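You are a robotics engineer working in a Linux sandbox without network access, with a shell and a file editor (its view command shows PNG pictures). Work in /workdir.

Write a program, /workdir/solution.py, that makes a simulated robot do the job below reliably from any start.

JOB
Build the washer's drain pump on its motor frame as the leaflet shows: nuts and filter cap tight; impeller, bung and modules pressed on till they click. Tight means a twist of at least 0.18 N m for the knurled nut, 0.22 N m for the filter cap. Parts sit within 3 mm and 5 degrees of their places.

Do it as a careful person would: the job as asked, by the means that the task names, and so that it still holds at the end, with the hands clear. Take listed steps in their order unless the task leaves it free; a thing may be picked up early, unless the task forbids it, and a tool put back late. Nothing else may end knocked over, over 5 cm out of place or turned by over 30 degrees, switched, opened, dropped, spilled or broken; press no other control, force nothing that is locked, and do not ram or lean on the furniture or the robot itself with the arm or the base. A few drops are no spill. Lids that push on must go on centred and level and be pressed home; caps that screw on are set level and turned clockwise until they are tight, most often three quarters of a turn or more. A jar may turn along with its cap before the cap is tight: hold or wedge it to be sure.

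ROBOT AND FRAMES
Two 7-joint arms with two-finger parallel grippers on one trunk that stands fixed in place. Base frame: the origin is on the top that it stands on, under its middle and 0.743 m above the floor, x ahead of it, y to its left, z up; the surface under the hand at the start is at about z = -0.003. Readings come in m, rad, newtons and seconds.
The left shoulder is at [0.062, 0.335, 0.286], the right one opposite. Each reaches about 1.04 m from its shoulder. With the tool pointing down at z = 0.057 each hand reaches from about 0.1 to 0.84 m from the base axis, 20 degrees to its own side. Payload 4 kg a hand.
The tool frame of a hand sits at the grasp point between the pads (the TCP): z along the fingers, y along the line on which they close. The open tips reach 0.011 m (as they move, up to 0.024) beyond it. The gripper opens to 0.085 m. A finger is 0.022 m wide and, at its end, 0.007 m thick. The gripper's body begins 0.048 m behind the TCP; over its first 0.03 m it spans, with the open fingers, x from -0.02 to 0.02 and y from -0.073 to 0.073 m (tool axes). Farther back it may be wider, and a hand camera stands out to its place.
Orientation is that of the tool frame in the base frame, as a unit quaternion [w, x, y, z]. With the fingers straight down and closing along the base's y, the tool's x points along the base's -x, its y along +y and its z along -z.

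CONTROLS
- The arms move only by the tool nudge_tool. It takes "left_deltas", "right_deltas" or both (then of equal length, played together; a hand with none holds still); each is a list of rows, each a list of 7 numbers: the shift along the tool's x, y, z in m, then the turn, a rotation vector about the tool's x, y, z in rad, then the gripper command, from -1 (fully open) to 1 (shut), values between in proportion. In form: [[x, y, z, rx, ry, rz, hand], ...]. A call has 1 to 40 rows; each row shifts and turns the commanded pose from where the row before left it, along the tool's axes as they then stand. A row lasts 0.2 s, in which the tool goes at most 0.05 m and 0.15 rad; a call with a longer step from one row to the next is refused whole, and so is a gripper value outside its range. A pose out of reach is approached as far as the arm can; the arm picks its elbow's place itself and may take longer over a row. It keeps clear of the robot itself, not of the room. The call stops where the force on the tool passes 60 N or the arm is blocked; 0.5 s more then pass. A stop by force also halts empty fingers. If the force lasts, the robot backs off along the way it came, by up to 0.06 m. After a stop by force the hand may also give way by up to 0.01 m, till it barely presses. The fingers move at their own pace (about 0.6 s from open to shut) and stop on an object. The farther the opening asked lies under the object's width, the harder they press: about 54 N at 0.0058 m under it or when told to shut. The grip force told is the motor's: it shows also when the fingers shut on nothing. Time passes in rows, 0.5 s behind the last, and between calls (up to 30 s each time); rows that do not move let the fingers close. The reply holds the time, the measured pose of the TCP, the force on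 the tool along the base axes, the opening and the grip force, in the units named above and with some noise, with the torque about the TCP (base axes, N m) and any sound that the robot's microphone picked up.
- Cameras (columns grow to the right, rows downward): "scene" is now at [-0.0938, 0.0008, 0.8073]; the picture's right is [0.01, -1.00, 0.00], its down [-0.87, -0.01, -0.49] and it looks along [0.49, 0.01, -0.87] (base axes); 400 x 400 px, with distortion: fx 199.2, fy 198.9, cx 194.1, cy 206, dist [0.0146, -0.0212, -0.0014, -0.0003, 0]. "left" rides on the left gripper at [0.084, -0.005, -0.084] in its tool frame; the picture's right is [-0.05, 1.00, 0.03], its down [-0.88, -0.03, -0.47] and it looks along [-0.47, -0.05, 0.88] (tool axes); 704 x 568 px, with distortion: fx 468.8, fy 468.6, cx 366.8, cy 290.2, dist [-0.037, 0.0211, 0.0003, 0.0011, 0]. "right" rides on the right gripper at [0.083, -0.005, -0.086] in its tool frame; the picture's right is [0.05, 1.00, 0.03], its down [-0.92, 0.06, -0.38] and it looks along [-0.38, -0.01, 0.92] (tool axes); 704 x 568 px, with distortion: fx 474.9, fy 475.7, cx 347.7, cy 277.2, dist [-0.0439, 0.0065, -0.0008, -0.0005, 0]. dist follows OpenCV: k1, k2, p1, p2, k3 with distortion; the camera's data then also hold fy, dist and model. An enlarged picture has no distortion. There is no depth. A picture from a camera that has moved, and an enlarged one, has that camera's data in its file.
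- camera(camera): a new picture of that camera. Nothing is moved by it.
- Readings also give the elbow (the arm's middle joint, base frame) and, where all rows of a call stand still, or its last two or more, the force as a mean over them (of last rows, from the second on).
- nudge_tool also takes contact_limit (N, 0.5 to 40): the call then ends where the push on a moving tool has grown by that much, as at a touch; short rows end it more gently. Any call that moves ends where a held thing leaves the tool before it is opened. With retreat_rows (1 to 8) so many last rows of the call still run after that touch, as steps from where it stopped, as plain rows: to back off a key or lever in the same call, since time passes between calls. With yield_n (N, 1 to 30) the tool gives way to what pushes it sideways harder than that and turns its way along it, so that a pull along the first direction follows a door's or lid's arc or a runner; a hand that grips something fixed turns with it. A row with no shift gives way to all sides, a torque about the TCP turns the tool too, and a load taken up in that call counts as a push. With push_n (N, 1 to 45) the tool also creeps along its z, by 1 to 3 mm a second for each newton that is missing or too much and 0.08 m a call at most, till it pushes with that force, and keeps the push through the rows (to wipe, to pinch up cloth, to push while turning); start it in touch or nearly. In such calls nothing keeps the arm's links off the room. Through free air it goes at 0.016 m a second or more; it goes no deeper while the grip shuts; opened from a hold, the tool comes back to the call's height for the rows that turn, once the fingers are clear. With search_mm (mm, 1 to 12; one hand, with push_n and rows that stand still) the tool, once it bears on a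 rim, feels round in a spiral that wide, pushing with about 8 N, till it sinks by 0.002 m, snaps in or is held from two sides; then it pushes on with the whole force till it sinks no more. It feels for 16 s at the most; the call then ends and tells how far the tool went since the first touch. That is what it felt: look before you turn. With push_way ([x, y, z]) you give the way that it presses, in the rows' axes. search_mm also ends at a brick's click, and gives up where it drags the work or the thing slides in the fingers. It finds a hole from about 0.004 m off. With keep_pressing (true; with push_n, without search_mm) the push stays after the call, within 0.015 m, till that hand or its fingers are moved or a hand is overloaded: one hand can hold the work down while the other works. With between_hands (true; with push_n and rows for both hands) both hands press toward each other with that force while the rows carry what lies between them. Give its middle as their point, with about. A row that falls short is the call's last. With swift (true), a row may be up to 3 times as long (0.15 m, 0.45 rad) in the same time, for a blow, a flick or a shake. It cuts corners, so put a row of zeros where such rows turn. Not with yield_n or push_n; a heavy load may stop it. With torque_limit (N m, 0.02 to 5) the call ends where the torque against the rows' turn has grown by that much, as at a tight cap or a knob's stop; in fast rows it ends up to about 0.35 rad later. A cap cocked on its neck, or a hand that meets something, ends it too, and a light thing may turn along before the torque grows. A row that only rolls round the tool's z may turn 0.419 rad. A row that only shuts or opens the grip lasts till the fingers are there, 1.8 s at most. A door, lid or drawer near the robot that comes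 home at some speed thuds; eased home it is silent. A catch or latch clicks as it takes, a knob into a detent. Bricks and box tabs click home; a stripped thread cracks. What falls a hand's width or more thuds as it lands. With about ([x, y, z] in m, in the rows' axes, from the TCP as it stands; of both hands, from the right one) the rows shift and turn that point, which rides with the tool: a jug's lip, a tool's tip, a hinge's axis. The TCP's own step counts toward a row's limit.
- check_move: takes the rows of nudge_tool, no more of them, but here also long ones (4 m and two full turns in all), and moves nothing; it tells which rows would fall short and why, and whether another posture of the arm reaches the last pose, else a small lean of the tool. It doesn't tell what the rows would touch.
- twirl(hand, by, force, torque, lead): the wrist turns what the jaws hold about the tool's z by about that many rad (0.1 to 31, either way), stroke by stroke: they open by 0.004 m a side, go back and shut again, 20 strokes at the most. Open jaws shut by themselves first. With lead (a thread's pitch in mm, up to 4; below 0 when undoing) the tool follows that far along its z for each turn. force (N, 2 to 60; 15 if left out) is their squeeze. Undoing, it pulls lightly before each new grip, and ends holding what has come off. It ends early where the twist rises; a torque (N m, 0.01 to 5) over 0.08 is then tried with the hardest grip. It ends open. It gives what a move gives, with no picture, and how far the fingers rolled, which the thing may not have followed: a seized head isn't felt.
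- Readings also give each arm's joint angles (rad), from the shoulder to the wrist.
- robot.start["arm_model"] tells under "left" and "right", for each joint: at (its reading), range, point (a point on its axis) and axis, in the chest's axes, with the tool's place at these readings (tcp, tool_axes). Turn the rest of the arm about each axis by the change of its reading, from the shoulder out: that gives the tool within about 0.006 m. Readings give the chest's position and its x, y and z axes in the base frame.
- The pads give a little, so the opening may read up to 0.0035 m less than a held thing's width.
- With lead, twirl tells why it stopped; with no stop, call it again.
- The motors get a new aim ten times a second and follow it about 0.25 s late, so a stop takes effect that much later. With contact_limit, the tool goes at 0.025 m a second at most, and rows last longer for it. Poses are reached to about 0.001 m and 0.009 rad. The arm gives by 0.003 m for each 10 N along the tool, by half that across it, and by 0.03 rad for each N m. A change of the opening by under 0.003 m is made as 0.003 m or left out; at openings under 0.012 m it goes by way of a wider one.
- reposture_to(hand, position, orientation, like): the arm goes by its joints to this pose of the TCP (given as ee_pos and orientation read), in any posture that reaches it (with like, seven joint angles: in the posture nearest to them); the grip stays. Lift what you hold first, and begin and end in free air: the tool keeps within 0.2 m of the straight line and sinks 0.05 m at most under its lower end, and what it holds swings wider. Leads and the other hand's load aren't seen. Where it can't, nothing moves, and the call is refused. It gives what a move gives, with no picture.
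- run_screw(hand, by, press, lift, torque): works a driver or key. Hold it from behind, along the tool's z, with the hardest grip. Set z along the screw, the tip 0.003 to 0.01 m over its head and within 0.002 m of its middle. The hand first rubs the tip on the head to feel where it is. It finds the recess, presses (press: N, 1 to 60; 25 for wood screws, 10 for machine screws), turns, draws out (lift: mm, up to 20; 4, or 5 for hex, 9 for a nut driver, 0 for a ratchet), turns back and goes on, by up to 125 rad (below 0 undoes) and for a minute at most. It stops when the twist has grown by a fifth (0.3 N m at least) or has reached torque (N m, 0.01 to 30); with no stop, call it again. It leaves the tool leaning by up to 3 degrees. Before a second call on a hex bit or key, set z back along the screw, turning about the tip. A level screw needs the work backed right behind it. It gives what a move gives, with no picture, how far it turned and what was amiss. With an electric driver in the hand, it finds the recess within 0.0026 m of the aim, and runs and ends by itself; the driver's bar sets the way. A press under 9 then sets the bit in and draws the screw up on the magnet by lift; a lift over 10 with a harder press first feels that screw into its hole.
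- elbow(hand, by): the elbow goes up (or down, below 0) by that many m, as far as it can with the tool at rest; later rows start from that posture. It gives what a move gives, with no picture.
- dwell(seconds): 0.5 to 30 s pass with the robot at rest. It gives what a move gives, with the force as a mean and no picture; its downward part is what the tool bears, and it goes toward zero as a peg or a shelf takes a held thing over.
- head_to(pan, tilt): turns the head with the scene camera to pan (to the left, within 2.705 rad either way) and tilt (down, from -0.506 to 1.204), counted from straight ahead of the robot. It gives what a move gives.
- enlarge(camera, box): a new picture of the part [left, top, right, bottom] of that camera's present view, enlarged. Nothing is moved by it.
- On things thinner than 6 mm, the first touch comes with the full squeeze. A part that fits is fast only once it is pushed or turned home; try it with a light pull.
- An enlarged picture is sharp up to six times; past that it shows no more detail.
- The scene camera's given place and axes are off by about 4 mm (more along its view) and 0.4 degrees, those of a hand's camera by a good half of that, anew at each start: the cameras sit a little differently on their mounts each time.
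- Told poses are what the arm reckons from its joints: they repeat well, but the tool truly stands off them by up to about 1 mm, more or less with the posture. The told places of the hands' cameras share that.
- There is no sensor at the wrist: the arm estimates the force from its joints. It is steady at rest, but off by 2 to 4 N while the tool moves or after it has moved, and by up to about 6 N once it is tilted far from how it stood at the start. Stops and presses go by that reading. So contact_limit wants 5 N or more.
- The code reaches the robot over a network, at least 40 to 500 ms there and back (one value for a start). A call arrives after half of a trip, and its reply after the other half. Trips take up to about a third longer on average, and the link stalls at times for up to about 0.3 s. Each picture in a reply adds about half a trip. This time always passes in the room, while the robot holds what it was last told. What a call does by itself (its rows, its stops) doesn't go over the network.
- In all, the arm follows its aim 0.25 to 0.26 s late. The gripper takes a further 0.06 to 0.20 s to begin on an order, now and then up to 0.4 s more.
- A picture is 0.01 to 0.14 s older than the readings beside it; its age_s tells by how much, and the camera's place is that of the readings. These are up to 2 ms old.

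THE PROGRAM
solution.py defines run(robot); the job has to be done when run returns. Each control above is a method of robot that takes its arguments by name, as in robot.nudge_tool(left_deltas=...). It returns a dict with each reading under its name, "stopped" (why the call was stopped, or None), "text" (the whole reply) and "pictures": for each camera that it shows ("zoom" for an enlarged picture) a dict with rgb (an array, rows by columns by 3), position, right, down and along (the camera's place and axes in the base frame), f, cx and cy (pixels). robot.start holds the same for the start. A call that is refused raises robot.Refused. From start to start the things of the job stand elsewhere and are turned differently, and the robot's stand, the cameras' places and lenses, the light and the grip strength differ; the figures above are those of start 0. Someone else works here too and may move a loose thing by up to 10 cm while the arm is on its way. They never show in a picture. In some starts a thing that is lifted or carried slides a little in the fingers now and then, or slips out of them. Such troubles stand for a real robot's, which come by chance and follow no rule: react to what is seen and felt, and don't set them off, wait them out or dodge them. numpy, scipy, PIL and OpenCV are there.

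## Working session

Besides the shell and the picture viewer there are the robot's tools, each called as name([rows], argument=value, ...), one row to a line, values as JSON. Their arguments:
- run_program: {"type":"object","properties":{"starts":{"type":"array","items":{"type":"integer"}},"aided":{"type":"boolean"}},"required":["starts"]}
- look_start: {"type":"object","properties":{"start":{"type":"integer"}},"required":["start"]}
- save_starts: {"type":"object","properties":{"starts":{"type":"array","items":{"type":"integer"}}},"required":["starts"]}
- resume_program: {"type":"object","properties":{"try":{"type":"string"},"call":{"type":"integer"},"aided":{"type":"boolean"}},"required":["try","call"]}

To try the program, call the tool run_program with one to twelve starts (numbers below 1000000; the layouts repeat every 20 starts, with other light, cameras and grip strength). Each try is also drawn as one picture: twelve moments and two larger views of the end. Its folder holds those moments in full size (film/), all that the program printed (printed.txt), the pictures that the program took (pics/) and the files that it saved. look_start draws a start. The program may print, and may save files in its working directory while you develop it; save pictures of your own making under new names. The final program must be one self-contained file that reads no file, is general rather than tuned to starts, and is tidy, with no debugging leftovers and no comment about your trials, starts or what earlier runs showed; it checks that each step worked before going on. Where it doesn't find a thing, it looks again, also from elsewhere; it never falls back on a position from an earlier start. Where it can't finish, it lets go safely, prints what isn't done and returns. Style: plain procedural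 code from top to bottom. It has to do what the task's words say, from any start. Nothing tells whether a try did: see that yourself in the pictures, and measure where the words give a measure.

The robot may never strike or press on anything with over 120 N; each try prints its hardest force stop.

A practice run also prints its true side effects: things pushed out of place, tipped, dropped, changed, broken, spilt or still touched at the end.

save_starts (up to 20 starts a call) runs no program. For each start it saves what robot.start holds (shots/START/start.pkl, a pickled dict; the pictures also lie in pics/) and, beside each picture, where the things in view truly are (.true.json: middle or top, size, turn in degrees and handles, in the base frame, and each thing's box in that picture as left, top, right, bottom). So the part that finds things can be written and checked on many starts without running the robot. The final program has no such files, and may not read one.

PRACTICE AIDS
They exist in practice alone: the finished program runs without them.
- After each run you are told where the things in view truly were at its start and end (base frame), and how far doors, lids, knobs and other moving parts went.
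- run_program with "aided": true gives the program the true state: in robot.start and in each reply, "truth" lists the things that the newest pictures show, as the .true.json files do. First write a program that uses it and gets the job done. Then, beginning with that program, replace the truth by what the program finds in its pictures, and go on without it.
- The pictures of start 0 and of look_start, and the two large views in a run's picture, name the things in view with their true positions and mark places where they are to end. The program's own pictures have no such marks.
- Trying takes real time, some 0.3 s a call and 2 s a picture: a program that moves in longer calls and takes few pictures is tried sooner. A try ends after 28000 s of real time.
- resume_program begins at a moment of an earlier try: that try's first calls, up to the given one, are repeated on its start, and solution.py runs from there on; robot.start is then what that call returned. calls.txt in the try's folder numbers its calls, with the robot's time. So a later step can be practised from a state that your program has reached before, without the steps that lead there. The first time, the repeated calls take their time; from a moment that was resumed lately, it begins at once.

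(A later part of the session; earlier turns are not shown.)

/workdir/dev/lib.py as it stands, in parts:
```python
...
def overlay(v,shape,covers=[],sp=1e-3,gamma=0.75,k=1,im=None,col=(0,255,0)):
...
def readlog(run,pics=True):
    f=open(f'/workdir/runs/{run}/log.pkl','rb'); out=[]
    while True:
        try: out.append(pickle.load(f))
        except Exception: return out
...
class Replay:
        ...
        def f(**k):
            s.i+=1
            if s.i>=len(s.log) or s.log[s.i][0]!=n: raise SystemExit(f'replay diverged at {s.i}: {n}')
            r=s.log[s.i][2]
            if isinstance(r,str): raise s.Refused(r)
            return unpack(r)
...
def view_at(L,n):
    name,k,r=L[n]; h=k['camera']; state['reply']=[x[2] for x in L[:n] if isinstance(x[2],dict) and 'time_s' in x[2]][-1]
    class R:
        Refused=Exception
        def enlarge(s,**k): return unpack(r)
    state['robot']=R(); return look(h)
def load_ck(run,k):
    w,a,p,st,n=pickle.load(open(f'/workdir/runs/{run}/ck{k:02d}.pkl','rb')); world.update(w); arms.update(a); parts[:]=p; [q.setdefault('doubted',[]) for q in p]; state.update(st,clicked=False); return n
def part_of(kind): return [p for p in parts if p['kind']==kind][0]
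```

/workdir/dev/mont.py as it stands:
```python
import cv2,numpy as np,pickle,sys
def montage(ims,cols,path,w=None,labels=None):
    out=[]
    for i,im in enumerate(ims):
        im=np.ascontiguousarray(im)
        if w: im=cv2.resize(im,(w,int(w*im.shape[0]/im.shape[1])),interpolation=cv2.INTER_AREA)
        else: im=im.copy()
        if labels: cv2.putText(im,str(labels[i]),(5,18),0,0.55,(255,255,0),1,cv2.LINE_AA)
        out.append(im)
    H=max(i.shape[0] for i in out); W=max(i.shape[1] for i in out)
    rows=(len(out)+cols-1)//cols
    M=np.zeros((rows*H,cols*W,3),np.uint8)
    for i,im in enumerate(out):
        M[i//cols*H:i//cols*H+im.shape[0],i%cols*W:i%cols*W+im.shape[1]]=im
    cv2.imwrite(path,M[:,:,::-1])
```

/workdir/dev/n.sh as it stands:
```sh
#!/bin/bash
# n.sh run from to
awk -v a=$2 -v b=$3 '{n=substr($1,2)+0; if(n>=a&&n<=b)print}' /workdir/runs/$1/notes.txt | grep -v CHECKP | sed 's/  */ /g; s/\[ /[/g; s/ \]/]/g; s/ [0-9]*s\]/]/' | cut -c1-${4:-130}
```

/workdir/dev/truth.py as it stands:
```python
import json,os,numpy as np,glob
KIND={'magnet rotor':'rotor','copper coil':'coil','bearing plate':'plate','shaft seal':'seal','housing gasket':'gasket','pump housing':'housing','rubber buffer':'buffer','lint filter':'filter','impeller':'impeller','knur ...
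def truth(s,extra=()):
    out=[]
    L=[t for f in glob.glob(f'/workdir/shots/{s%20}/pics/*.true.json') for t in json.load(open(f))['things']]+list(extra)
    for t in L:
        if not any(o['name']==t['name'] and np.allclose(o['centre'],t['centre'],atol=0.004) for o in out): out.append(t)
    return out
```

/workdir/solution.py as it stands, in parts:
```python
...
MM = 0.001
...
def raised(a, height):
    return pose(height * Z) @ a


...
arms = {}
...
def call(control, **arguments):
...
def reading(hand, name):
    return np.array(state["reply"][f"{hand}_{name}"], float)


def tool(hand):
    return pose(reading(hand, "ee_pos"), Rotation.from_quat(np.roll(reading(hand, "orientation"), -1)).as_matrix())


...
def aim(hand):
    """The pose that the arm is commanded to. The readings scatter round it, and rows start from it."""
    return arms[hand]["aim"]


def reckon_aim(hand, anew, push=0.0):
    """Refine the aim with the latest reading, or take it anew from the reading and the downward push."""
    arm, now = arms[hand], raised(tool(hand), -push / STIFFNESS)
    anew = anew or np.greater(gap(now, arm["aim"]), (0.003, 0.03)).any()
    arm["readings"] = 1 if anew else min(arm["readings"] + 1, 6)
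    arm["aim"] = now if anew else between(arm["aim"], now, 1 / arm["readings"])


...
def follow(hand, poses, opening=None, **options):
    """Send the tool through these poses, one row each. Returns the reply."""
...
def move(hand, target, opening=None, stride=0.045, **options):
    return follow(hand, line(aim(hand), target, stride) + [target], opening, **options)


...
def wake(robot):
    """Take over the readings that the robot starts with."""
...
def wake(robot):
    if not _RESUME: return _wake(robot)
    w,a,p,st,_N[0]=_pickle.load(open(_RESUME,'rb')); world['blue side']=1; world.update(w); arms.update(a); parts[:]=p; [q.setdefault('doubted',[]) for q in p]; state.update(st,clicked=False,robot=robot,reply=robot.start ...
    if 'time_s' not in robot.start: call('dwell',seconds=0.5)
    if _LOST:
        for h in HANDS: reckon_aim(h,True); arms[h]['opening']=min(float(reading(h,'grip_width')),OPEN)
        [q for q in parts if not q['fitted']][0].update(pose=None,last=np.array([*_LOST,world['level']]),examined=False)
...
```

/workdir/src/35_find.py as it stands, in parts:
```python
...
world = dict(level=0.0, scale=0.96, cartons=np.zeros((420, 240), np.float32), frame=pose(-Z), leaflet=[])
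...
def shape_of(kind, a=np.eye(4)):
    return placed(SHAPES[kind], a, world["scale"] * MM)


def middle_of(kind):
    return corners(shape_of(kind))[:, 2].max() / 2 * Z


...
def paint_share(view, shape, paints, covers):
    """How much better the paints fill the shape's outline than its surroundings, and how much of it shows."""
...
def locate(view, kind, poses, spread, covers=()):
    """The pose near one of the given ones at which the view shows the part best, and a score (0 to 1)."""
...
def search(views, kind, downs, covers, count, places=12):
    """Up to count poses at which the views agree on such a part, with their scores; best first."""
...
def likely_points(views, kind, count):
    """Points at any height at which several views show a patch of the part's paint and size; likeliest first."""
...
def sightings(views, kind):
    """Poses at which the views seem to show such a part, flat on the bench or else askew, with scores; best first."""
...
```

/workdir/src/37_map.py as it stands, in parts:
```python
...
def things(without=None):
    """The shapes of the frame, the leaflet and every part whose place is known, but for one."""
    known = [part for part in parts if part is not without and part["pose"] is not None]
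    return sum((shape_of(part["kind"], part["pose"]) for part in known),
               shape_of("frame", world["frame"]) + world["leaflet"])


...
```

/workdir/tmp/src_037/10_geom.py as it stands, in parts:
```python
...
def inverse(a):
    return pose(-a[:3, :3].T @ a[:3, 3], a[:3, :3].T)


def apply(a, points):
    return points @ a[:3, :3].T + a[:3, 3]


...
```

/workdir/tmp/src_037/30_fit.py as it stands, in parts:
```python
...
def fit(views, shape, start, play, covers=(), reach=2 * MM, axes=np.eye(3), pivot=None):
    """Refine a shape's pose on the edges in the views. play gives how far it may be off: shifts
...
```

View /workdir/tmp/a.png

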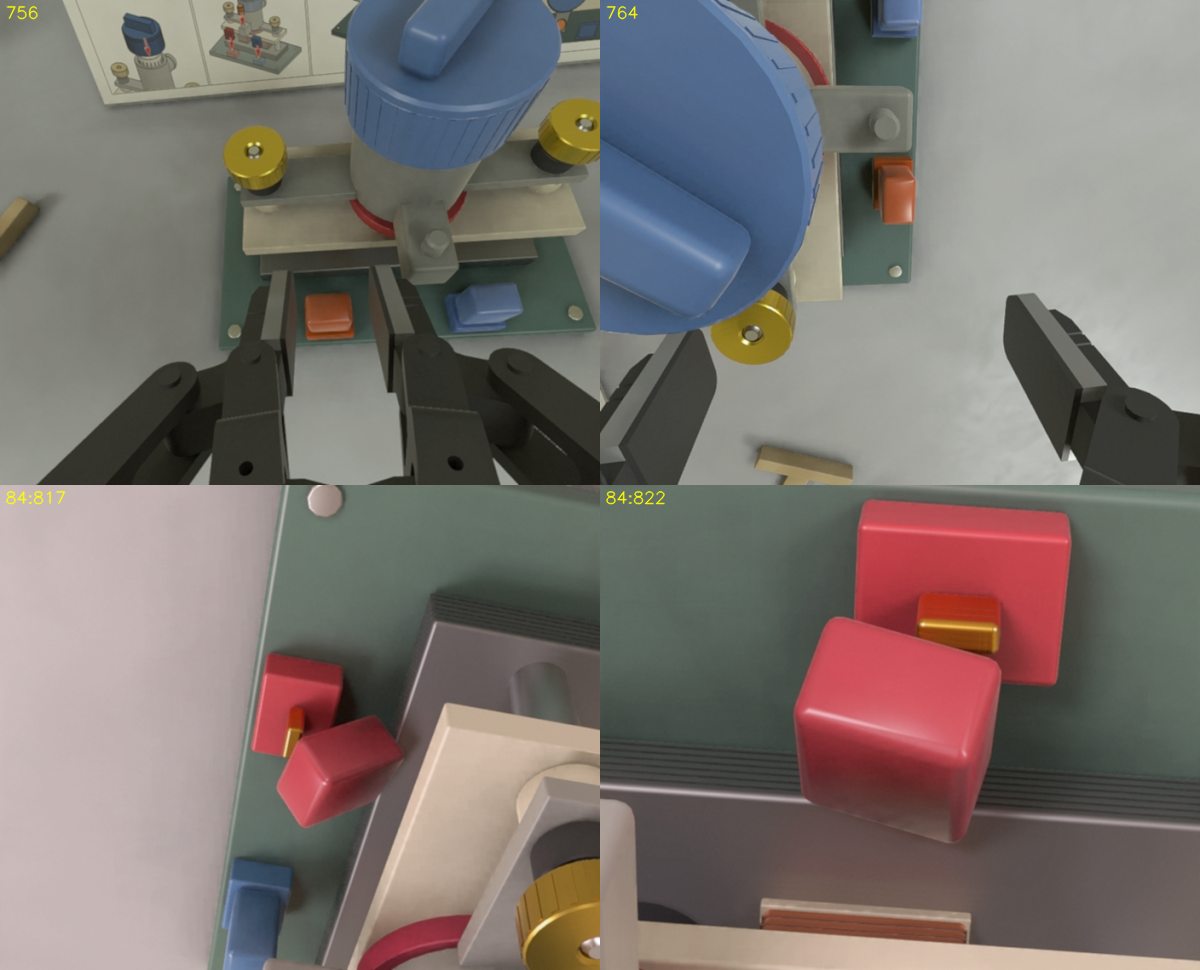

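```bash
cd /workdir && cat > dev/exp.py <<'E'

def _run(robot):
    wake(robot)
    h='left'; arms[h]['opening']=0.0212-0.01; reckon_aim(h,True,reading(h,'wrist_force')[2])
    move(h,tool(h)); call('dwell',seconds=0.6); print('rest',tool(h)[:3,3]/MM,reading(h,'wrist_force'))
    z0=aim(h)
    for k in range(1,16):
        r=follow(h,[raised(z0,k*MM)]*4); print(k,tool(h)[:3,3]/MM,reading(h,'wrist_force'),r.get('heard'),r['stopped'])
    for k in range(14,-14,-1):
        r=follow(h,[raised(z0,k*MM)]*4); print(k,tool(h)[:3,3]/MM,reading(h,'wrist_force'),r.get('heard'),r['stopped'])
E
./mk 99 041_start85/ck14.pkl; cat dev/exp.py >> solution.py; cat dev/clk.py; grep -h "plan.* bung" runs/*_start{14,34,54}/notes.txt; dev/n.sh 041_start85 420 431
```

```text
import re,glob,sys
for kind in sys.argv[2:]:
  print('#',kind)
  for b in sys.argv[1].split(','):
    for d in sorted(glob.glob(f'runs/{b}_*')):
        cur=None; out=[]
        for l in open(d+'/notes.txt'):
            m=re.search(r'== plan (\S+) (\w)\S* \S+ lean (\S+)',l)
            if m:
                cur=m[1]
                if cur==kind: out.append('|'+m[2]+m[3])
            if cur!=kind: continue
            m=re.search(r'(lowered|searched|end) \[\s*(\S+)\s+(\S+)\s+([-\d.]+)',l)
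            if m: out.append('%s(%.1f %.1f %.1f)'%(m[1][0],*map(float,m.groups()[1:])))
            m=re.search(r'push (\d+) {}.*',l)
            if m and ('snap' in l or m[1]=='45'): out.append(m[1]+'*'*('snap' in l))
        if out: print(d[-7:],' '.join(out)[:170])
[795 2030s] == plan bung right 1.74 lean 20 
[844 2137s] == plan bung right 0.23 lean -10 
[422] lowered [0.52 0.74 8.29] [-0.3 -1. 0.2] True None
[423] push 12 {'search_mm': 3} [0.1 -0.2 0.3] [465.9 -108.1 95.7] ['the right tool went since the first touch: [-0.0005, -0.0005, 
[423] searched [0.02 0.34 0.99] tilt 0.3 [0.14 0.42 0.99]
[425] kept 0.89/0.93
[426] push 9 {} [-1.9 -1.5 9.2] [466.4 -107.9 95.5] []
[427] push 13 {} [-0.3 -0.5 13.4] [466.1 -107.7 95.4] []
[428] push 17 {} [-0.9 -0.1 16.9] [466.2 -107.9 95.4] []
[429] push 21 {} [-3. -2.3 21.1] [465.8 -108.2 94.6] ['heard: snap']
[429] end [-0.08 0.24 -0.11]grep: runs/*_start14/notes.txt: No such file or directory
grep: runs/*_start34/notes.txt: No such file or directory
```

resume_program(try="041_start85", call=746)

```text
start 85: the program ran to its end; ended at 1904 s after 45 calls; force stops 2, the hardest at 67 N; side effects: dp motor is still touched; dp capacitor is still touched; picture: runs/042_start85/film.png
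truly, at the start (base frame, m): magnet rotor middle [0.304, -0.404, 0.024], turned -23.0 degrees; copper coil middle [0.336, -0.073, 0.006], turned -33.0 degrees; bearing plate middle [0.591, 0.231, 0.011], turned -17.0 degrees; housing gasket middle [0.135, -0.06, -0.004]; pump housing middle [0.443, -0.368, 0.023], turned -90.0 degrees; rubber buffer middle [0.325, -0.281, -0.003], turned 166.0 degrees; lint filter middle [0.441, 0.037, 0.015], turned 160.0 degrees; impeller middle [0.515, 0.07, 0.0], turned 121.0 degrees; knurled nut middle [0.241, -0.415, 0.0], turned -75.0 degrees; knurled nut middle [0.207, -0.189, 0.0], turned -160.0 degrees; filter cap middle [0.32, -0.162, 0.013], turned -124.0 degrees; drain bung middle [0.538, -0.099, 0.002], turned 2.0 degrees; cut-out module middle [0.236, -0.1, 0.0], turned -20.0 degrees; capacitor module middle [0.585, -0.42, 0.0], turned -148.0 degrees; inlet valve pack middle [0.576, -0.66, 0.073], turned -158.0 degrees; leaflet middle [0.682, -0.129, 0.121], turned -97.0 degrees
truly, at the end (base frame, m): copper coil middle [0.464, -0.137, 0.03], turned -93.0 degrees; bearing plate middle [0.466, -0.108, 0.057], turned -93.0 degrees; pump housing middle [0.466, -0.109, 0.092], turned -93.0 degrees; rubber buffer middle [0.463, -0.172, 0.072], turned 163.0 degrees; lint filter middle [0.467, -0.108, 0.112], turned 142.0 degrees; impeller middle [0.466, -0.108, 0.075], turned 87.0 degrees; knurled nut middle [0.462, -0.172, 0.084], turned 47.0 degrees; knurled nut middle [0.469, -0.045, 0.084], turned 3.0 degrees; filter cap middle [0.466, -0.109, 0.13], turned 2.0 degrees; drain bung middle [0.538, -0.099, 0.002], turned 2.0 degrees; capacitor module middle [0.41, -0.144, 0.026], turned 88.0 degrees; leaflet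 middle [0.682, -0.129, 0.121], turned -97.0 degrees; drive belt pack middle [0.34, -0.634, 0.024], turned -86.0 degrees; ribbed rest middle [0.48, 0.239, -0.001], turned -154.0 degrees; inlet valve pack middle [0.576, -0.66, 0.073], turned -158.0 degrees
.4  8.1] None None
3 [ 389.1 -142.9   35.5] [ 5.9 -3.8  6.3] None None
4 [ 388.9 -142.9   35.4] [ 8.5 -4.4  3.4] None None
5 [ 389.  -142.8   35.4] [11.2 -8.1 -5.5] None None
6 [ 389.  -142.8   35.5] [ 14.1 -10.6 -16.3] None None
7 [ 382.  -141.5   48.1] [-0.8 -0.4 -2. ] pop None
8 [ 388.8 -142.9   43.7] [-2.4  0.6 -1. ] None None
9 [ 388.9 -143.1   44.8] [-1.5  0.6 -2.6] None None
10 [ 389.  -142.8   45.5] [-1.5  0.  -1.7] None None
11 [ 389.1 -143.    46.4] [-1.5 -0.5 -1.5] None None
12 [ 389.6 -143.1   46.9] [-0.6 -0.7 -2.4] None None
13 [ 389.4 -143.    48.1] [ 0.1  0.5 -1.1] None None
14 [ 389.3 -143.    49. ] [-0.6 -0.2 -2.8] None None
15 [ 389.5 -143.1   49.9] [-0.9  0.7 -4.8] None None
14 [ 389.6 -143.1   49.9] [-1.   0.7 -4.6] None None
13 [ 389.3 -142.9   48.7] [-0.6  0.5 -3.1] None None
12 [ 389.1 -142.8   47.6] [-1.2 -0.6 -1. ] None None
11 [ 389.  -143.1   46.4] [-0.1 -1.8 -0.4] None None
10 [ 389.  -143.2   45.7] [-0.6  0.5 -1.1] None None
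9 [ 388.1 -142.9   44.6] [ 0.3 -0.4 -1.2] None None
8 [ 388.9 -143.    43.7] [-2.  -2.3 -1.2] None None
7 [ 388.9 -142.6   42.9] [-1.2 -1.3 -0.8] None None
6 [ 388.6 -142.9   42.1] [-0.3 -0.8  0. ] None None
5 [ 388.8 -142.7   41.2] [-2.   0.6  2.5] None None
4 [ 388.8 -142.8   40.9] [-2.5  0.8  3.6] None None
3 [ 388.9 -142.9   40. ] [-2.3  1.1  4.5] None None
2 [ 388.7 -142.9   39.4] [-3.7  0.3  7.3] None None
1 [ 388.7 -142.9   39.3] [-3.8  0.3  8. ] None None
0 [ 388.8 -142.8   38.8] [-4.4  0.2 10.6] None None
-1 [ 388.9 -142.8   35.7] [-4.   1.9 11.5] None None
-2 [ 388.9 -142.8   35.6] [-4.4  2.2 15.3] None None
-3 [ 388.9 -142.8   35.6] [-4.9  2.6 19.3] None None
-4 [ 388.8 -142.9   35.5] [-6.7  4.  26.2] None None
-5 [ 388.9 -142.9   35.4] [-9.4  6.3 35.4] None None
-6 [ 388.9 -143.    35.4] [-12.8  10.9  45.8] snap None
-7 [ 388.8 -143.    35.3] [-0.6 -0.6  0.3] None stopped in row 3 (left hand): the force on the tool passed its limit at 61 N (the readings are from after the stop); the commanded pose is now the measured one
-8 [ 388.7 -143.    35.3] [-4.3  2.4 14.2] None None
-9 [ 388.6 -143.    35.1] [-7.9  4.5 30.9] None None
-10 [ 388.5 -143.1   35. ] [-11.    6.8  48.1] None None
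-11 [ 388.6 -143.2   35. ] [-0.1 -2.4  0.4] None stopped in row 2 (left hand): the force on the tool passed its limit at 67 N (the readings are from after the stop); the commanded pose is now the measured one
-12 [ 388.6 -143.1   35. ] [-5.6  0.9 20.4] None None
-13 [ 388.5 -143.    34.9] [-11.4   4.9  43.8] None None
```

```bash
cd /workdir && head -4 runs/042_start85/printed.txt; python - <<'E'
exec(open('dev/lib.py').read())
L=readlog('042_start85')
for i,(n,k,r) in enumerate(L):
    if isinstance(r,dict) and (r.get('heard') or i<1): print(i,n,r.get('heard'),r['time_s'],r['left_ee_pos'])
print([round(r['time_s'],1) for n,k,r in L[28:42]])
E
for d in runs/041_*; do echo "$d: $(grep -E '== plan (imp|capac|cut|bung)|push [0-9]+ \{\}|lowered|searched' $d/notes.txt | awk '/== plan/{k=$5; printf "\n  %s ",k; on=1; next} on&&/push/{z=$0; sub(/.*\] \[ *[-0-9.]+ +[-0-9.]+ +/,"",z); sub(/\].*/,"",z); gsub(/ /,"",z); printf "%s:%s%s ",$4,z,(/snap/?"*":""); if(/snap/)on=0}' | cut -c1-120 | grep :)"; done
```

```text
rest [ 389.  -142.9   35.4] [ 5.  -4.1 11.4]
1 [ 389.  -142.9   35.4] [ 5.2 -3.   9.9] None None
2 [ 389.  -142.9   35.5] [ 5.5 -3.4  8.1] None None
3 [ 389.1 -142.9   35.5] [ 5.9 -3.8  6.3] None None
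0 start None 1835.1 [0.3888, -0.1428, 0.0353]
1 nudge_tool snap 1836.3 [0.389, -0.1429, 0.0354]
9 nudge_tool pop 1848.6 [0.382, -0.1415, 0.0481]
38 nudge_tool snap 1893.8 [0.3889, -0.143, 0.0354]
[1878.1, 1879.7, 1881.2, 1882.8, 1884.3, 1885.9, 1887.5, 1889.1, 1890.6, 1892.2, 1893.8, 1894.9, 1896.5, 1898.0]
runs/041_start73:   impeller 9:95.5 13:95.2 17:95.1 21:94.5* 
  capacitor 9:47.8 13:47.8 17:47.4 21:43.1* 
  cut-out 9:41.6 13:41.4 17:41.3 21:40.8 25:40. 29:36.2* 
  bung 9:116.6 13:116.6 17:116.5 21:116.2 25:115.5 29:113.8 33:106.8* 
runs/041_start74:   impeller 9:96.5 13:96.3 17:96.2 21:95.3* 
  capacitor 9:44.1 13:43.4 17:39.3* 
  cut-out 9:42.4 13:42.3 17:41.6 21:41.1 25:40.2 29:36.7* 
runs/041_start75:   impeller 9:103.3 13:103.3 17:102.3* 
  capacitor 9:49.9 13:49.8 17:49. 21:48.5 25:44.9* 
  cut-out 9:56.8 13:56.3 17:52.4* 
  bung 9:123.3 13:123.2 17:122.6 21:121.8 25:119.8 29:117.7* 
runs/041_start78:   impeller 9:95.1 13:94.7 17:94.6 21:94.* 
  capacitor 8:35.4 
  capacitor 9:43.5 13:43.2 17:42.5 21:41.8 25:37.8* 
  cut-out 9:42.2 13:41.5 17:40.4 21:37.5* 
  bung 9:116.7 13:116.3 17:115.4 21:114.6 25:111.7 29:110.* 
runs/041_start79:   impeller 9:94.3 13:94.3 17:94.1 21:93.4* 
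  capacitor 9:52.2 13:51.7 17:51.1 21:50.3 25:46.2* 
  cut-out 9:39.7 13:39.4 17:36.2* 
  bung 9:112.9 13:112.8 17:112.8 21:111.5 25:111.2 29:110.4 33:107.8 37:105.9 9:125.2 13:125. 17:125.1 21:124.6 25:124.4
runs/041_start80:   impeller 9:102.4 13:102.2 17:102.1 21:101.1* 
  capacitor 9:46. 13:45.9 17:45.5 21:41.6* 
  cut-out 9:53.4 13:51.9* 
  bung 9:125. 13:124.5 17:123.3 21:122.9 25:119.1* 
runs/041_start81:   impeller 9:94.9 13:94.7 17:94.6 21:93.5* 
  capacitor 9:38.1 13:35.2* 
  cut-out 9:40.4 13:39.7 17:39.1 21:35.4* 
  bung 9:115.1 13:114.6 17:114.1 21:113.6 25:110.6 29:108.9* 
runs/041_start82:   impeller 9:101.3 13:101.2 17:101. 21:100.* 
  capacitor 9:49.9 13:49.6 17:48.2 21:44.8* 
  cut-out 9:46.4 13:46. 17:44.5 21:41.2* 
  bung 9:125.6 13:125.6 17:124.6 21:124.2 25:123.4 29:122.5 33:122. 37:115.6* 
runs/041_start83:   impeller 9:95.1 13:95.1 17:94.1* 
  capacitor 9:43.6 13:42.9 17:42.3 21:38.8* 
  cut-out 9:46. 13:45.6 17:45.2 21:44.8 25:44.5 29:44. 33:43.9 37:43.8 9:68.9 13:68.6 17:68.5 21:68.1 25:68.1 29:62.9* 
  bung 9:117.2 13:116.5 17:116.1 21:115.6 25:111.3* 
runs/041_start84:   impeller 9:100.9 13:100.8 17:100.7 21:99.6* 
  capacitor 9:49.4 13:49.1 17:48.4 21:47.7 25:44.1* 
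runs/041_start85:   impeller 9:95.5 13:95.4 17:95.4 21:94.6* 
  capacitor 9:36.3 13:35.6 17:35.5 21:35.5 25:35.4 29:35.3 33:35.2 37:35.2 9:64.1 13:63.7 17:63.5 21:63.5 25:63.4 29:63.
runs/041_start86:   impeller 9:98.2 13:98.1 17:97.3* 
  capacitor 9:44.6 13:44.4 17:44. 21:40.3* 
  cut-out 9:45.2 13:44.8 17:43.9 21:43.4 25:39.8* 
  bung 9:120.7 13:120.6 17:119.8 21:118.6 25:118.5 29:114.6* 
```

```bash
cd /workdir && cat > dev/t50.py <<'E'
exec(open('dev/lib.py').read())
print(readlog('041_start85')[747][2]['text'][:300])
R='041_start84'; L=readlog(R); load_ck(R,15); p=part_of('cut-out'); p['pose']=None
en=lambda a,b:[i for i in range(a,b+1) if L[i][0]=='enlarge']
V={k:[view_at(L,i) for i in en(*k)] for k in ((676,686),(687,695),(732,740),(741,749),(795,803),(804,817),(833,841))}
pickle.dump(V,open('tmp/v84.pkl','wb'))
for k,v in V.items():
    t=time.time(); f=sightings(v,'cut-out'); print(k,len(v),[(apply(w,middle_of('cut-out'))/MM,round(s,2)) for w,s in f[:2]],likely_points(v,'cut-out',3).ravel()/MM,round(time.time()-t))
    if k==(804,817): pickle.dump(f[0][0],open('tmp/p84.pkl','wb')); print(inverse(world['frame'])@f[0][0])
E
python dev/t50.py; dev/n.sh 041_start79 785 809 | tail -16
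```

```text
3.69 times; it has an f, cx and cy of its own
(676, 686) 3 [(array([425.59 , 132.614,  12.808]), np.float64(0.15)), (array([620.358, 117.633,  77.594]), np.float64(0.12))] [425.    133.      8.803 593.     69.     33.803 613.    113.     78.803] 37
(687, 695) 3 [(array([ 504.299, -626.155,    5.891]), np.float64(0.17)), (array([ 433.739, -500.291,    9.199]), np.float64(0.16))] [421.    141.      8.803 581.    -55.      8.803 593.     65.     23.803] 40
(732, 740) 3 [(array([424.777, 130.585,  14.289]), np.float64(0.12)), (array([592.543,  62.925,  34.309]), np.float64(0.11))] [425.    133.     13.803 589.     69.     38.803 613.    113.     78.803] 40
(741, 749) 3 [(array([433.639, 133.346,  12.174]), np.float64(0.19)), (array([ 501.267, -623.362,    9.198]), np.float64(0.19))] [425.    141.      8.803 581.    -55.      8.803 593.     65.     23.803] 46
(795, 803) 3 [(array([426.087, 134.395,  22.301]), np.float64(0.76)), (array([426.086, 134.39 ,  22.278]), np.float64(0.7))] [421.    141.      8.803 429.    137.     33.803 581.    -55.      8.803] 24
(804, 817) 3 [(array([437.001, 124.925,  25.587]), np.float64(0.86)), (array([436.491, 127.423,  29.024]), np.float64(0.53))] [429.    129.     28.803 441.    117.     68.803] 8
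[[-0.976 -0.215 -0.013 -0.031]
 [ 0.145 -0.61  -0.779 -0.029]
 [ 0.16  -0.763  0.626  0.019]
 [ 0.     0.     0.     1.   ]]
(833, 841) 3 [(array([ 504.105, -626.254,    5.89 ]), np.float64(0.18)), (array([ 501.47 , -621.907,    9.198]), np.float64(0.17))] [425.    141.      8.803 581.    -55.      8.803 593.     65.     23.803] 42
[785] push 25 {} [-6.6 5.8 24.] [428.2 16. 111.2] []
[786] push 29 {} [-5.8 6.1 28.4] [428.5 16.4 110.4] []
[787] push 33 {} [-5.1 4.3 32.6] [428.8 16.1 107.8] []
[788] push 37 {} [-4.7 5.2 37.5] [428.2 16. 105.9] []
[789] kept 0.77/0.89
[789] end [-0.44 0.09 -1.73]
[799] top [1.08 -1.04 3.5] [0. 0. -1.]
[800] push 9 {} [-3.9 -1.8 9.1] [432.8 13.6 125.2] []
[801] push 13 {} [-4.9 -1.9 14.] [432.6 13.7 125.] []
[802] push 17 {} [-5.4 -2.2 15.9] [432.4 13.9 125.1] []
[803] push 21 {} [-6.6 -2.1 20.8] [431.8 14.1 124.6] []
[804] push 25 {} [-8.4 -2.3 24.8] [431.7 14.1 124.4] []
[805] push 29 {} [-8.3 -0.7 24.9] [431.6 13.3 121.6] ['heard: snap']
[805] top pressed [-0.22 -1.24 -0.4]
[808] frame 0.91 [-0.17 -0.24 -0.38]
[809] pic seat bung 0.99 [0.04 0.73 0.58] 0.42
```

```bash
cd /workdir && cat dev/slips.py dev/drop.py; ls runs | cut -c1-3 | uniq -c | tr '\n' ' '; df -h . | tail -1
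```

```text
import sys,pickle,glob,re,os
import numpy as np
for d in sorted(glob.glob('runs/0[23]*')):
    if not os.path.exists(d+'/notes.txt') or int(d[5:8])<int(sys.argv[1]): continue
    t=open(d+'/notes.txt').read().split('\n')
    for i,l in enumerate(t):
        if 'slipped out' in l and not any('@@@@' in x for x in t[max(0,i-6):i]):
            g=[x for x in t[:i] if 'gripped' in x][-1:]
            f=[x for x in t[i:i+8] if 'found' in x or 'askew' in x][-1:]
            print(d[5:], re.sub(r'\s+',' ',l)[:50].replace('!!!! TROUBLE the',''), '|', g[0][:12] if g else '', '|', re.sub(r'\s+',' ',f[0])[-32:] if f else '')

# ---- dev: drop each listed part once while it is carried
_rng=np.random.default_rng()
_dropped=set(); _cruise=cruise; _fit_part=fit_part
def cruise(hand,poses,opening=None):
    hold=arms[hand]['hold']
    k=hold and [i for i,p in enumerate(parts) if p is hold['part']][0]
    if not hold or k in _dropped or k not in _DROP or length((poses[-1]-aim(hand))[:2,3])<0.05: return _cruise(hand,poses,opening)
    _dropped.add(k); r=int(_rng.integers(0,max(1,int(0.7*len(poses))))); closed=arms[hand]['opening']
    poses=poses[:r+3]; rows=rows_for(hand,poses)
    for row in rows[r:]: row[6]=1-2*min(hold['width']+0.016,OPEN)/OPEN
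    call('nudge_tool',**{f'{hand}_deltas':rows[:40]}); reckon_aim(hand,True)
    note('@@@@ DROP',hold['part']['kind'],tool(hand)[:3,3],state['reply'].get('heard')); grip(hand,closed); hold['gone']=True
    raise Trouble('dropped on purpose')
      1 002       1 004       1 005       1 006       1 007      10 008       1 009      10 011       1 012       1 013       1 014       1 015       1 016       6 017       1 018       1 019       1 020       1 021       1 022       1 023       6 024       1 025       1 026       1 027       1 028       1 029      12 030       8 031       1 032       1 033       8 034       8 035       1 036      12 037       8 038       1 039       1 040      12 041       1 042 /dev/vda        252G   22G   60G  27% /
```

```bash
cd /workdir && cat > dev/t51.py <<'E'
exec(open('dev/lib.py').read())
np.set_printoptions(precision=0)
for d in sorted(glob.glob('runs/0*')):
    if d[5:8] not in ('017','024','030','037','038','041','031','034','035'): continue
    t=open(d+'/notes.txt').read().split('\n')
    try: F=inverse(pickle.load(open(d+'/ck00.pkl','rb'))[0]['frame'])
    except Exception: continue
    out=[]
    for i,l in enumerate(t):
        if 'slipped out' in l and not any('@@@@' in x for x in t[max(0,i-6):i]):
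            kind=l.split()[5]
            f=[x for x in t[i:i+8] if 'seems' in x][:1]
            if f:
                p=np.array(re.search(r'\[([^\[]*)\]',f[0][10:].split(kind)[1])[1].split(),float)
                out.append(f"{kind}{apply(F,p/1000)*1000}{f[0][-7:]}")
    if out: print(d[5:],re.sub(r'\s+',' ',' '.join(out)))
E
python dev/t51.py
```

```text
035_start22 impeller[ 26. -165. 7.] up 1.0 nut[113. -9. 7.] up 1.0 nut[114. -10. 10.] up 0.7 bung[ 89. -197. 8.] up 0.0
035_start25 rotor[ 296. -140. 31.] up 1.0 rotor[-247. -113. 31.] up 1.0
035_start36 plate[-289. 112. -6.]up -1.0 nut[315. 114. 7.] up 1.0 nut[ 204. -171. 7.] up 0.9
037_start62 coil[-184. -156. 14.] up 1.0
037_start67 housing[234. -35. 29.] up 1.0 nut[ 292. -288. 12.]up -0.1
037_start72 filter[351. -65. 19.]up -0.0
038_start67 buffer[166. -67. 4.] up 1.0
038_start71 coil[-194. -108. 14.]up -0.0 filter[ 299. -276. 18.]up -0.0
041_start73 rotor[-137. -49. 11.] up 0.0 housing[265. 115. 30.] up 1.0 nut[ 25. -94. 13.] up 0.8
041_start75 rotor[ 330. -228. 11.]up -0.0 cap[275. 77. 21.] up 1.0
041_start78 capacitor[ -10. -142. 7.]up -0.1 capacitor[ 60. -82. 7.]up -0.0
041_start81 plate[-343. -64. 10.]up -1.0
041_start84 cut-out[-38. -51. 14.]up -0.4
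```

```bash
cd /workdir && dev/n.sh 041_start73 100 260 120 | grep -v kept | head -36; echo; dev/n.sh 041_start73 468 500 120 | head -8; echo; dev/n.sh 041_start84 263 290 120| head -6; echo; dev/n.sh 041_start85 150 175 120| head -6; echo; dev/n.sh 041_start75 300 360 120 | grep -v frame| head -14; echo; dev/n.sh 041_start79 228 275 120 | grep -v frame
```

```text
[104] !!!! TROUBLE stopped in row 9 (left hand): the held thing left the tool; the commanded pose is now the measured on
[105] slip 0.38 0.47 [-0.39 -0.85 9.19] [0.29 -23.39 0.11] gap 47.73
[107] !!!! TROUBLE the rotor slipped out of the fingers
[116] seems rotor [434.45 286.92 3.78] 0.62 up 0.0
[125] pic examined rotor 3 [('0.53', 'up -0.00', '0'), ('0.35', 'up 0.00', '-1')]
[125] seems rotor [449.74 288.12 23.46] 0.38 up 1.0
[134] pic examined rotor 3 [('0.53', 'up -0.00', '0'), ('0.34', 'up -0.02', '-1')]
[134] seems rotor [627.57 53.25 21.87] 0.37 up 1.0
[146] pic examined rotor 3 [('0.31', 'up 1.00', '-0'), ('0.16', 'up -0.89', '50')]
[155] seems rotor [434.28 285.48 3.78] 0.65 up 0.0
[155] seems rotor [529.8 219.91 3.78] 0.28 up 0.0
[155] seems rotor [450.87 277.21 23.46] 0.25 up 1.0
[191] seems rotor [434.58 286.2 3.78] 0.66 up 0.0
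[191] seems rotor [607.31 -157.1 39.85] 0.61 up -0.8
[200] pic examined rotor 3 [('0.36', 'up -0.00', '-0'), ('0.27', 'up -0.72', '31')]
[200] seems rotor [612.72 -144.3 55.35] 0.52 up -0.9
[209] pic examined rotor 3 [('0.22', 'up -0.77', '-2'), ('0.20', 'up -0.89', '43')]
[209] !!!! TROUBLE the rotor was not found
[218] seems rotor [436.04 290.48 3.78] 0.46 up -0.0
[229] pic examined rotor 3 [('0.39', 'up 0.00', '-0'), ('0.17', 'up 0.51', '93')]
[229] seems rotor [638.77 -145.08 3.78] 0.44 up -0.0
[240] pic examined rotor 3 [('0.35', 'up -0.70', '29'), ('0.22', 'up 0.66', '61')]
[240] seems rotor [773.93 -498.8 23.46] 0.37 up 1.0
[251] pic examined rotor 3 [('0.37', 'up 0.00', '-0'), ('0.20', 'up 1.00', '0')]

[473] sight seal left 0.98 [0.91 -0.72 -0.01] [0.01 0.01 1.56]
[477] gripped 17.9 of 21.1, 0 N, 0.15 [0.21 -0.21 0.23] [-0.04 -0.51 0.]
[479] !!!! TROUBLE the seal is not between the fingers
[489] seems seal [256.92 99.59 -2.72] 0.78 up 1.0
[498] pic examined seal 3 [('0.98', 'up 1.00', '-0')]
[498] other nut [0.46 -0.94 0.] 0.57
[498] == plan seal right 0.01 lean -0 

[268] sight seal left 0.97 [-0.13 -0.46 -0.01] [0. 0. -0.28]
[272] gripped 17.5 of 20.8, 0 N, 0.07 [-0.36 0.17 0.33] [-0.67 0.36 -0.]
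[274] !!!! TROUBLE the seal is not between the fingers
[284] seems seal [481.01 220.67 4.] 0.85 up 1.0

[153] sight coil right 0.95 [0.33 -0.58 -0.05] [0. -0.02 -0.01]
[157] gripped 26.1 of 26.9, 51 N, 0.00 [0.42 0.3 -0.24] [0. 0. 0.]
[159] !!!! TROUBLE the coil is not between the fingers
[169] seems coil [230.63 -514.64 6.75] 0.93 up 1.0

[301] sight gasket right 0.97 [-0.15 -0.63 -0.05] [0.14 -0.07 0.06]
[307] gripped 49.1 of 54.9, 1 N, 0.60 [-0.17 -0.48 0.11] [0.72 -0.17 0.01]
[309] gasket share 0.72
[314] gasket share 0.66
[320] end [-0.04 -0.55 1.14]
[324] pic seat gasket 0.15 [0.58 -1.26 20.83] 0.48
[328] pic seat gasket 0.12 [-4.62 -0.09 -10.35] 0.49
[332] pic seat gasket 0.19 [-5.52 0.82 13.95] 0.56
[336] pic seat gasket 0.13 [-0.17 -4.53 14.42] 0.56
[336] !!!! TROUBLE the gasket is not firmly in its seat
[345] seems gasket [448.2 -95.02 71.61] 0.93 up 0.9
[354] pic examined gasket 3 [('0.89', 'up 0.93', '61')]
[354] other nut [-183.55 -321.85 12.75] 0.59
[354] == plan gasket right 0.11 lean 19 

[230] sight seal left 0.98 [-2.7 1.33 -0.] [0.01 0.01 1.2]
[234] gripped 19.6 of 20.8, 11 N, 0.85 [0.87 -1.46 -0.76] [0.17 -1.08 0.04]
[236] kept 0.96/0.93
[241] kept 0.94/0.93
[245] tip [0.14 -0.28 -4.16] [0.9 0.8 3.3]
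[246] kept 0.95/0.93
[247] lowered [0.54 -0.88 6.06] [-0.3 1.7 9.1]
[247] end [0.54 -0.88 6.06]
[254] touched [-0.44 -0.69 14.31] [0.6 1.1 -0.2] -29.829729647199
[255] pressed [5.16 -2.19 0.51] [2.7 0.3 16.2] None
[259] pic seat seal 0.91 [-0.08 -0.05 1.63] 0.43
[259] !!!! TROUBLE the seal is not firmly in its seat
[264] touched [1.78 -0.67 1.44] [0. 1.2 2.4] -29.836575084224766
[265] pressed [4.88 -2.67 0.64] [3.3 -1.1 15.1] None
[269] pic seat seal 0.77 [0.14 0.1 1.31] 0.44
[269] !!!! TROUBLE the seal is not firmly in its seat
[274] touched [1.43 -0.58 1.02] [0.7 1.1 6.7] -29.85106434433495
[275] pressed [4.03 -2.98 0.72] [1.7 1.5 15.1] None
```

```bash
cd /workdir && grep -c "seal is not firmly" runs/041_start79/notes.txt; dev/n.sh 041_start73 251 330 120 | grep -v kept | head -12; cat > dev/t52.py <<'E'
exec(open('dev/lib.py').read())
R='041_start73'; L=readlog(R); load_ck(R,0); p=part_of('rotor'); p['pose']=None
en=lambda a,b:[i for i in range(a,b+1) if L[i][0]=='enlarge']
V={k:[view_at(L,i) for i in en(*k)] for k in ((108,116),(117,125),(219,229))}
ims=[]
for k in list(V)[1:]:
    v=V[k]; f=sightings(v,'rotor'); w=f[0][0]; print(f[0][1])
    for x in v:
        where,s=fit([x],shape_of('rotor'),w,[5*MM,5*MM,.05*MM,.002,.002,.15],things()); print(s,paint_share(x,shape_of('rotor',where),'black',things()),locate(x,'rotor',[w],3*MM,things())[1]); ims.append(overlay(x,shape_of('rotor',w),things()))
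montage(ims,3,'tmp/a.png',520)
E
python dev/t52.py
```

```text
6
[251] pic examined rotor 3 [('0.37', 'up 0.00', '-0'), ('0.20', 'up 1.00', '0')]
[262] seems rotor [434.37 285.35 3.78] 0.54 up 0.0
[262] seems rotor [527.66 218.42 3.78] 0.32 up 0.0
[271] pic examined rotor 3 [('0.71', 'up 0.00', '-0'), ('0.31', 'up -0.00', '-0')]
[271] == plan rotor right 0.11 lean 50 halfway
[276] elbow [-0. 0.08 0.38] [0.12 0.03 0.49] [0.15 0.05 0.44] [0.43 -0.53 0.77]
[278] sight rotor right 0.66 [-0.47 0.49 -0.01] [-0. 0.01 0.13]
[282] gripped 22.0 of 22.1, 48 N, 0.73 [-0. 0.26 0.85] [0.18 0.22 0.21]
[305] pic examined rotor 3 [('0.80', 'up 1.00', '-0')]
[305] == plan rotor left 0.00 lean 0 
[309] sight rotor left 0.86 [-0.42 -0.76 -0.01] [0.09 -0.01 0.09]
[313] gripped 22.0 of 22.1, 46 N, 0.82 [0.15 -0.11 0.83] [0.01 -0.27 0.]
0.5265474918935444
0.6256293656548859 (np.float64(0.64909322156674), np.float64(0.9956709956709957)) 0.6257076143385438
0.4279696124750787 (np.float64(0.7084541035379401), np.float64(0.996)) 0.42738736944854505
0.34211952927610667 (np.float64(0.6192547581099169), np.float64(0.995850622406639)) 0.3642479368700962
0.3868542805662354
0.3923350437649916 (np.float64(0.6922558003004224), np.float64(0.995575221238938)) 0.39219479855424405
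0.3814544641105151 (np.float64(0.7317057435989301), np.float64(0.9955555555555555)) 0.3815137625782267
0.2678703951550816 (np.float64(0.6857110382862873), np.float64(0.9958847736625515)) 0.26110272464423256
```

View /workdir/tmp/a.png

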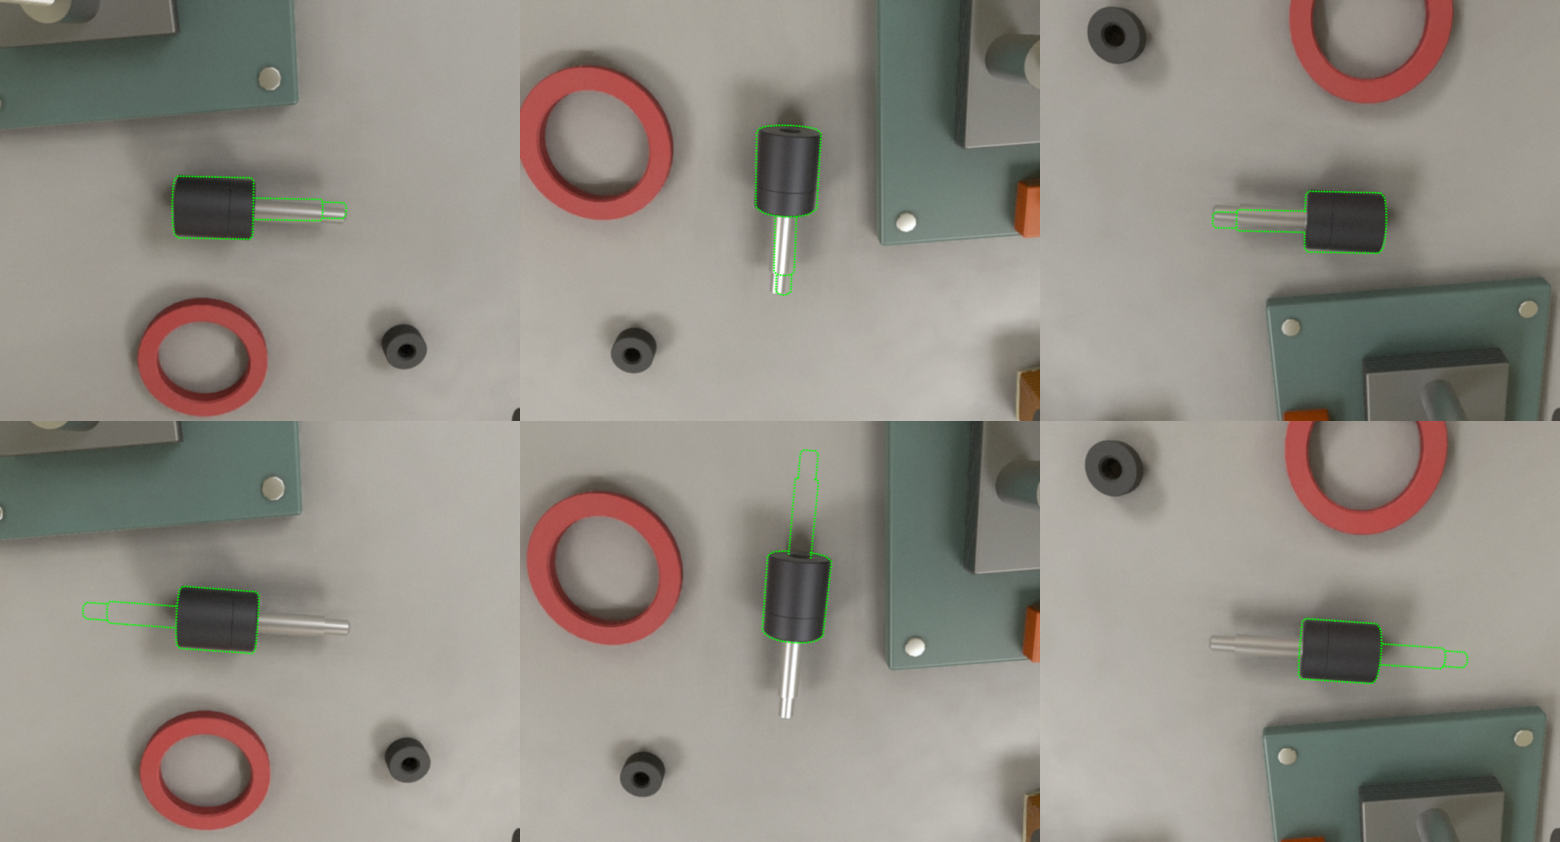

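```bash
cd /workdir && cp -r src tmp/src_041 && grep -n "maps\[\|obstacles(" src/*.py | cut -c1-170
```

```text
src/37_map.py:77:def obstacles(without=None):
src/37_map.py:89:    return maps[..., rows, columns] + world["level"] - points[:, 2]
src/40_motion.py:189:    roof = np.maximum(obstacles()[-1], 0.06) + 0.018
src/70_plan.py:67:    return depths_in(maps[1], np.linspace(point, apply(target, arms[hand]["mount"][:3, 3]), 100)[8:]).max() < 0
src/70_plan.py:112:    room = cv2.distanceTransform(np.uint8(maps[1] <= 0), cv2.DIST_L2, 5) * CELL
src/70_plan.py:144:        toll = 2 * length(way) + 0.15 * (not is_free(kind, end, maps[-1]))
src/70_plan.py:145:        if toll < limit and all(is_free(kind, step, maps[0]) for step in line(start, end, 0.01)[1:]):
src/70_plan.py:160:             if rest[2, 2] > start[2, 2] + settled - 0.5 and is_free(kind, rest, maps[4])]
src/70_plan.py:175:    kind, start, maps = part["kind"], part["pose"], obstacles(part)
src/80_track.py:23:    maps = obstacles()
src/80_track.py:67:        views = views or views_round(place + (depths_in(obstacles()[4], place[None])[0] + 0.01) * Z, distances)
src/85_hold.py:150:    held, maps, kind = check_hold(hand, False), obstacles(), arms[hand]["hold"]["part"]["kind"]
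src/85_hold.py:160:                       - 0.4 * rest[2, 2] + 9 * (not is_free(kind, rest, maps[4]))))
src/90_fit.py:101:    maps, options = obstacles(part), []
src/90_fit.py:138:    _, hand, target, _ = touches(top, yaw_of(part["seat"]), obstacles(part))[0]
```

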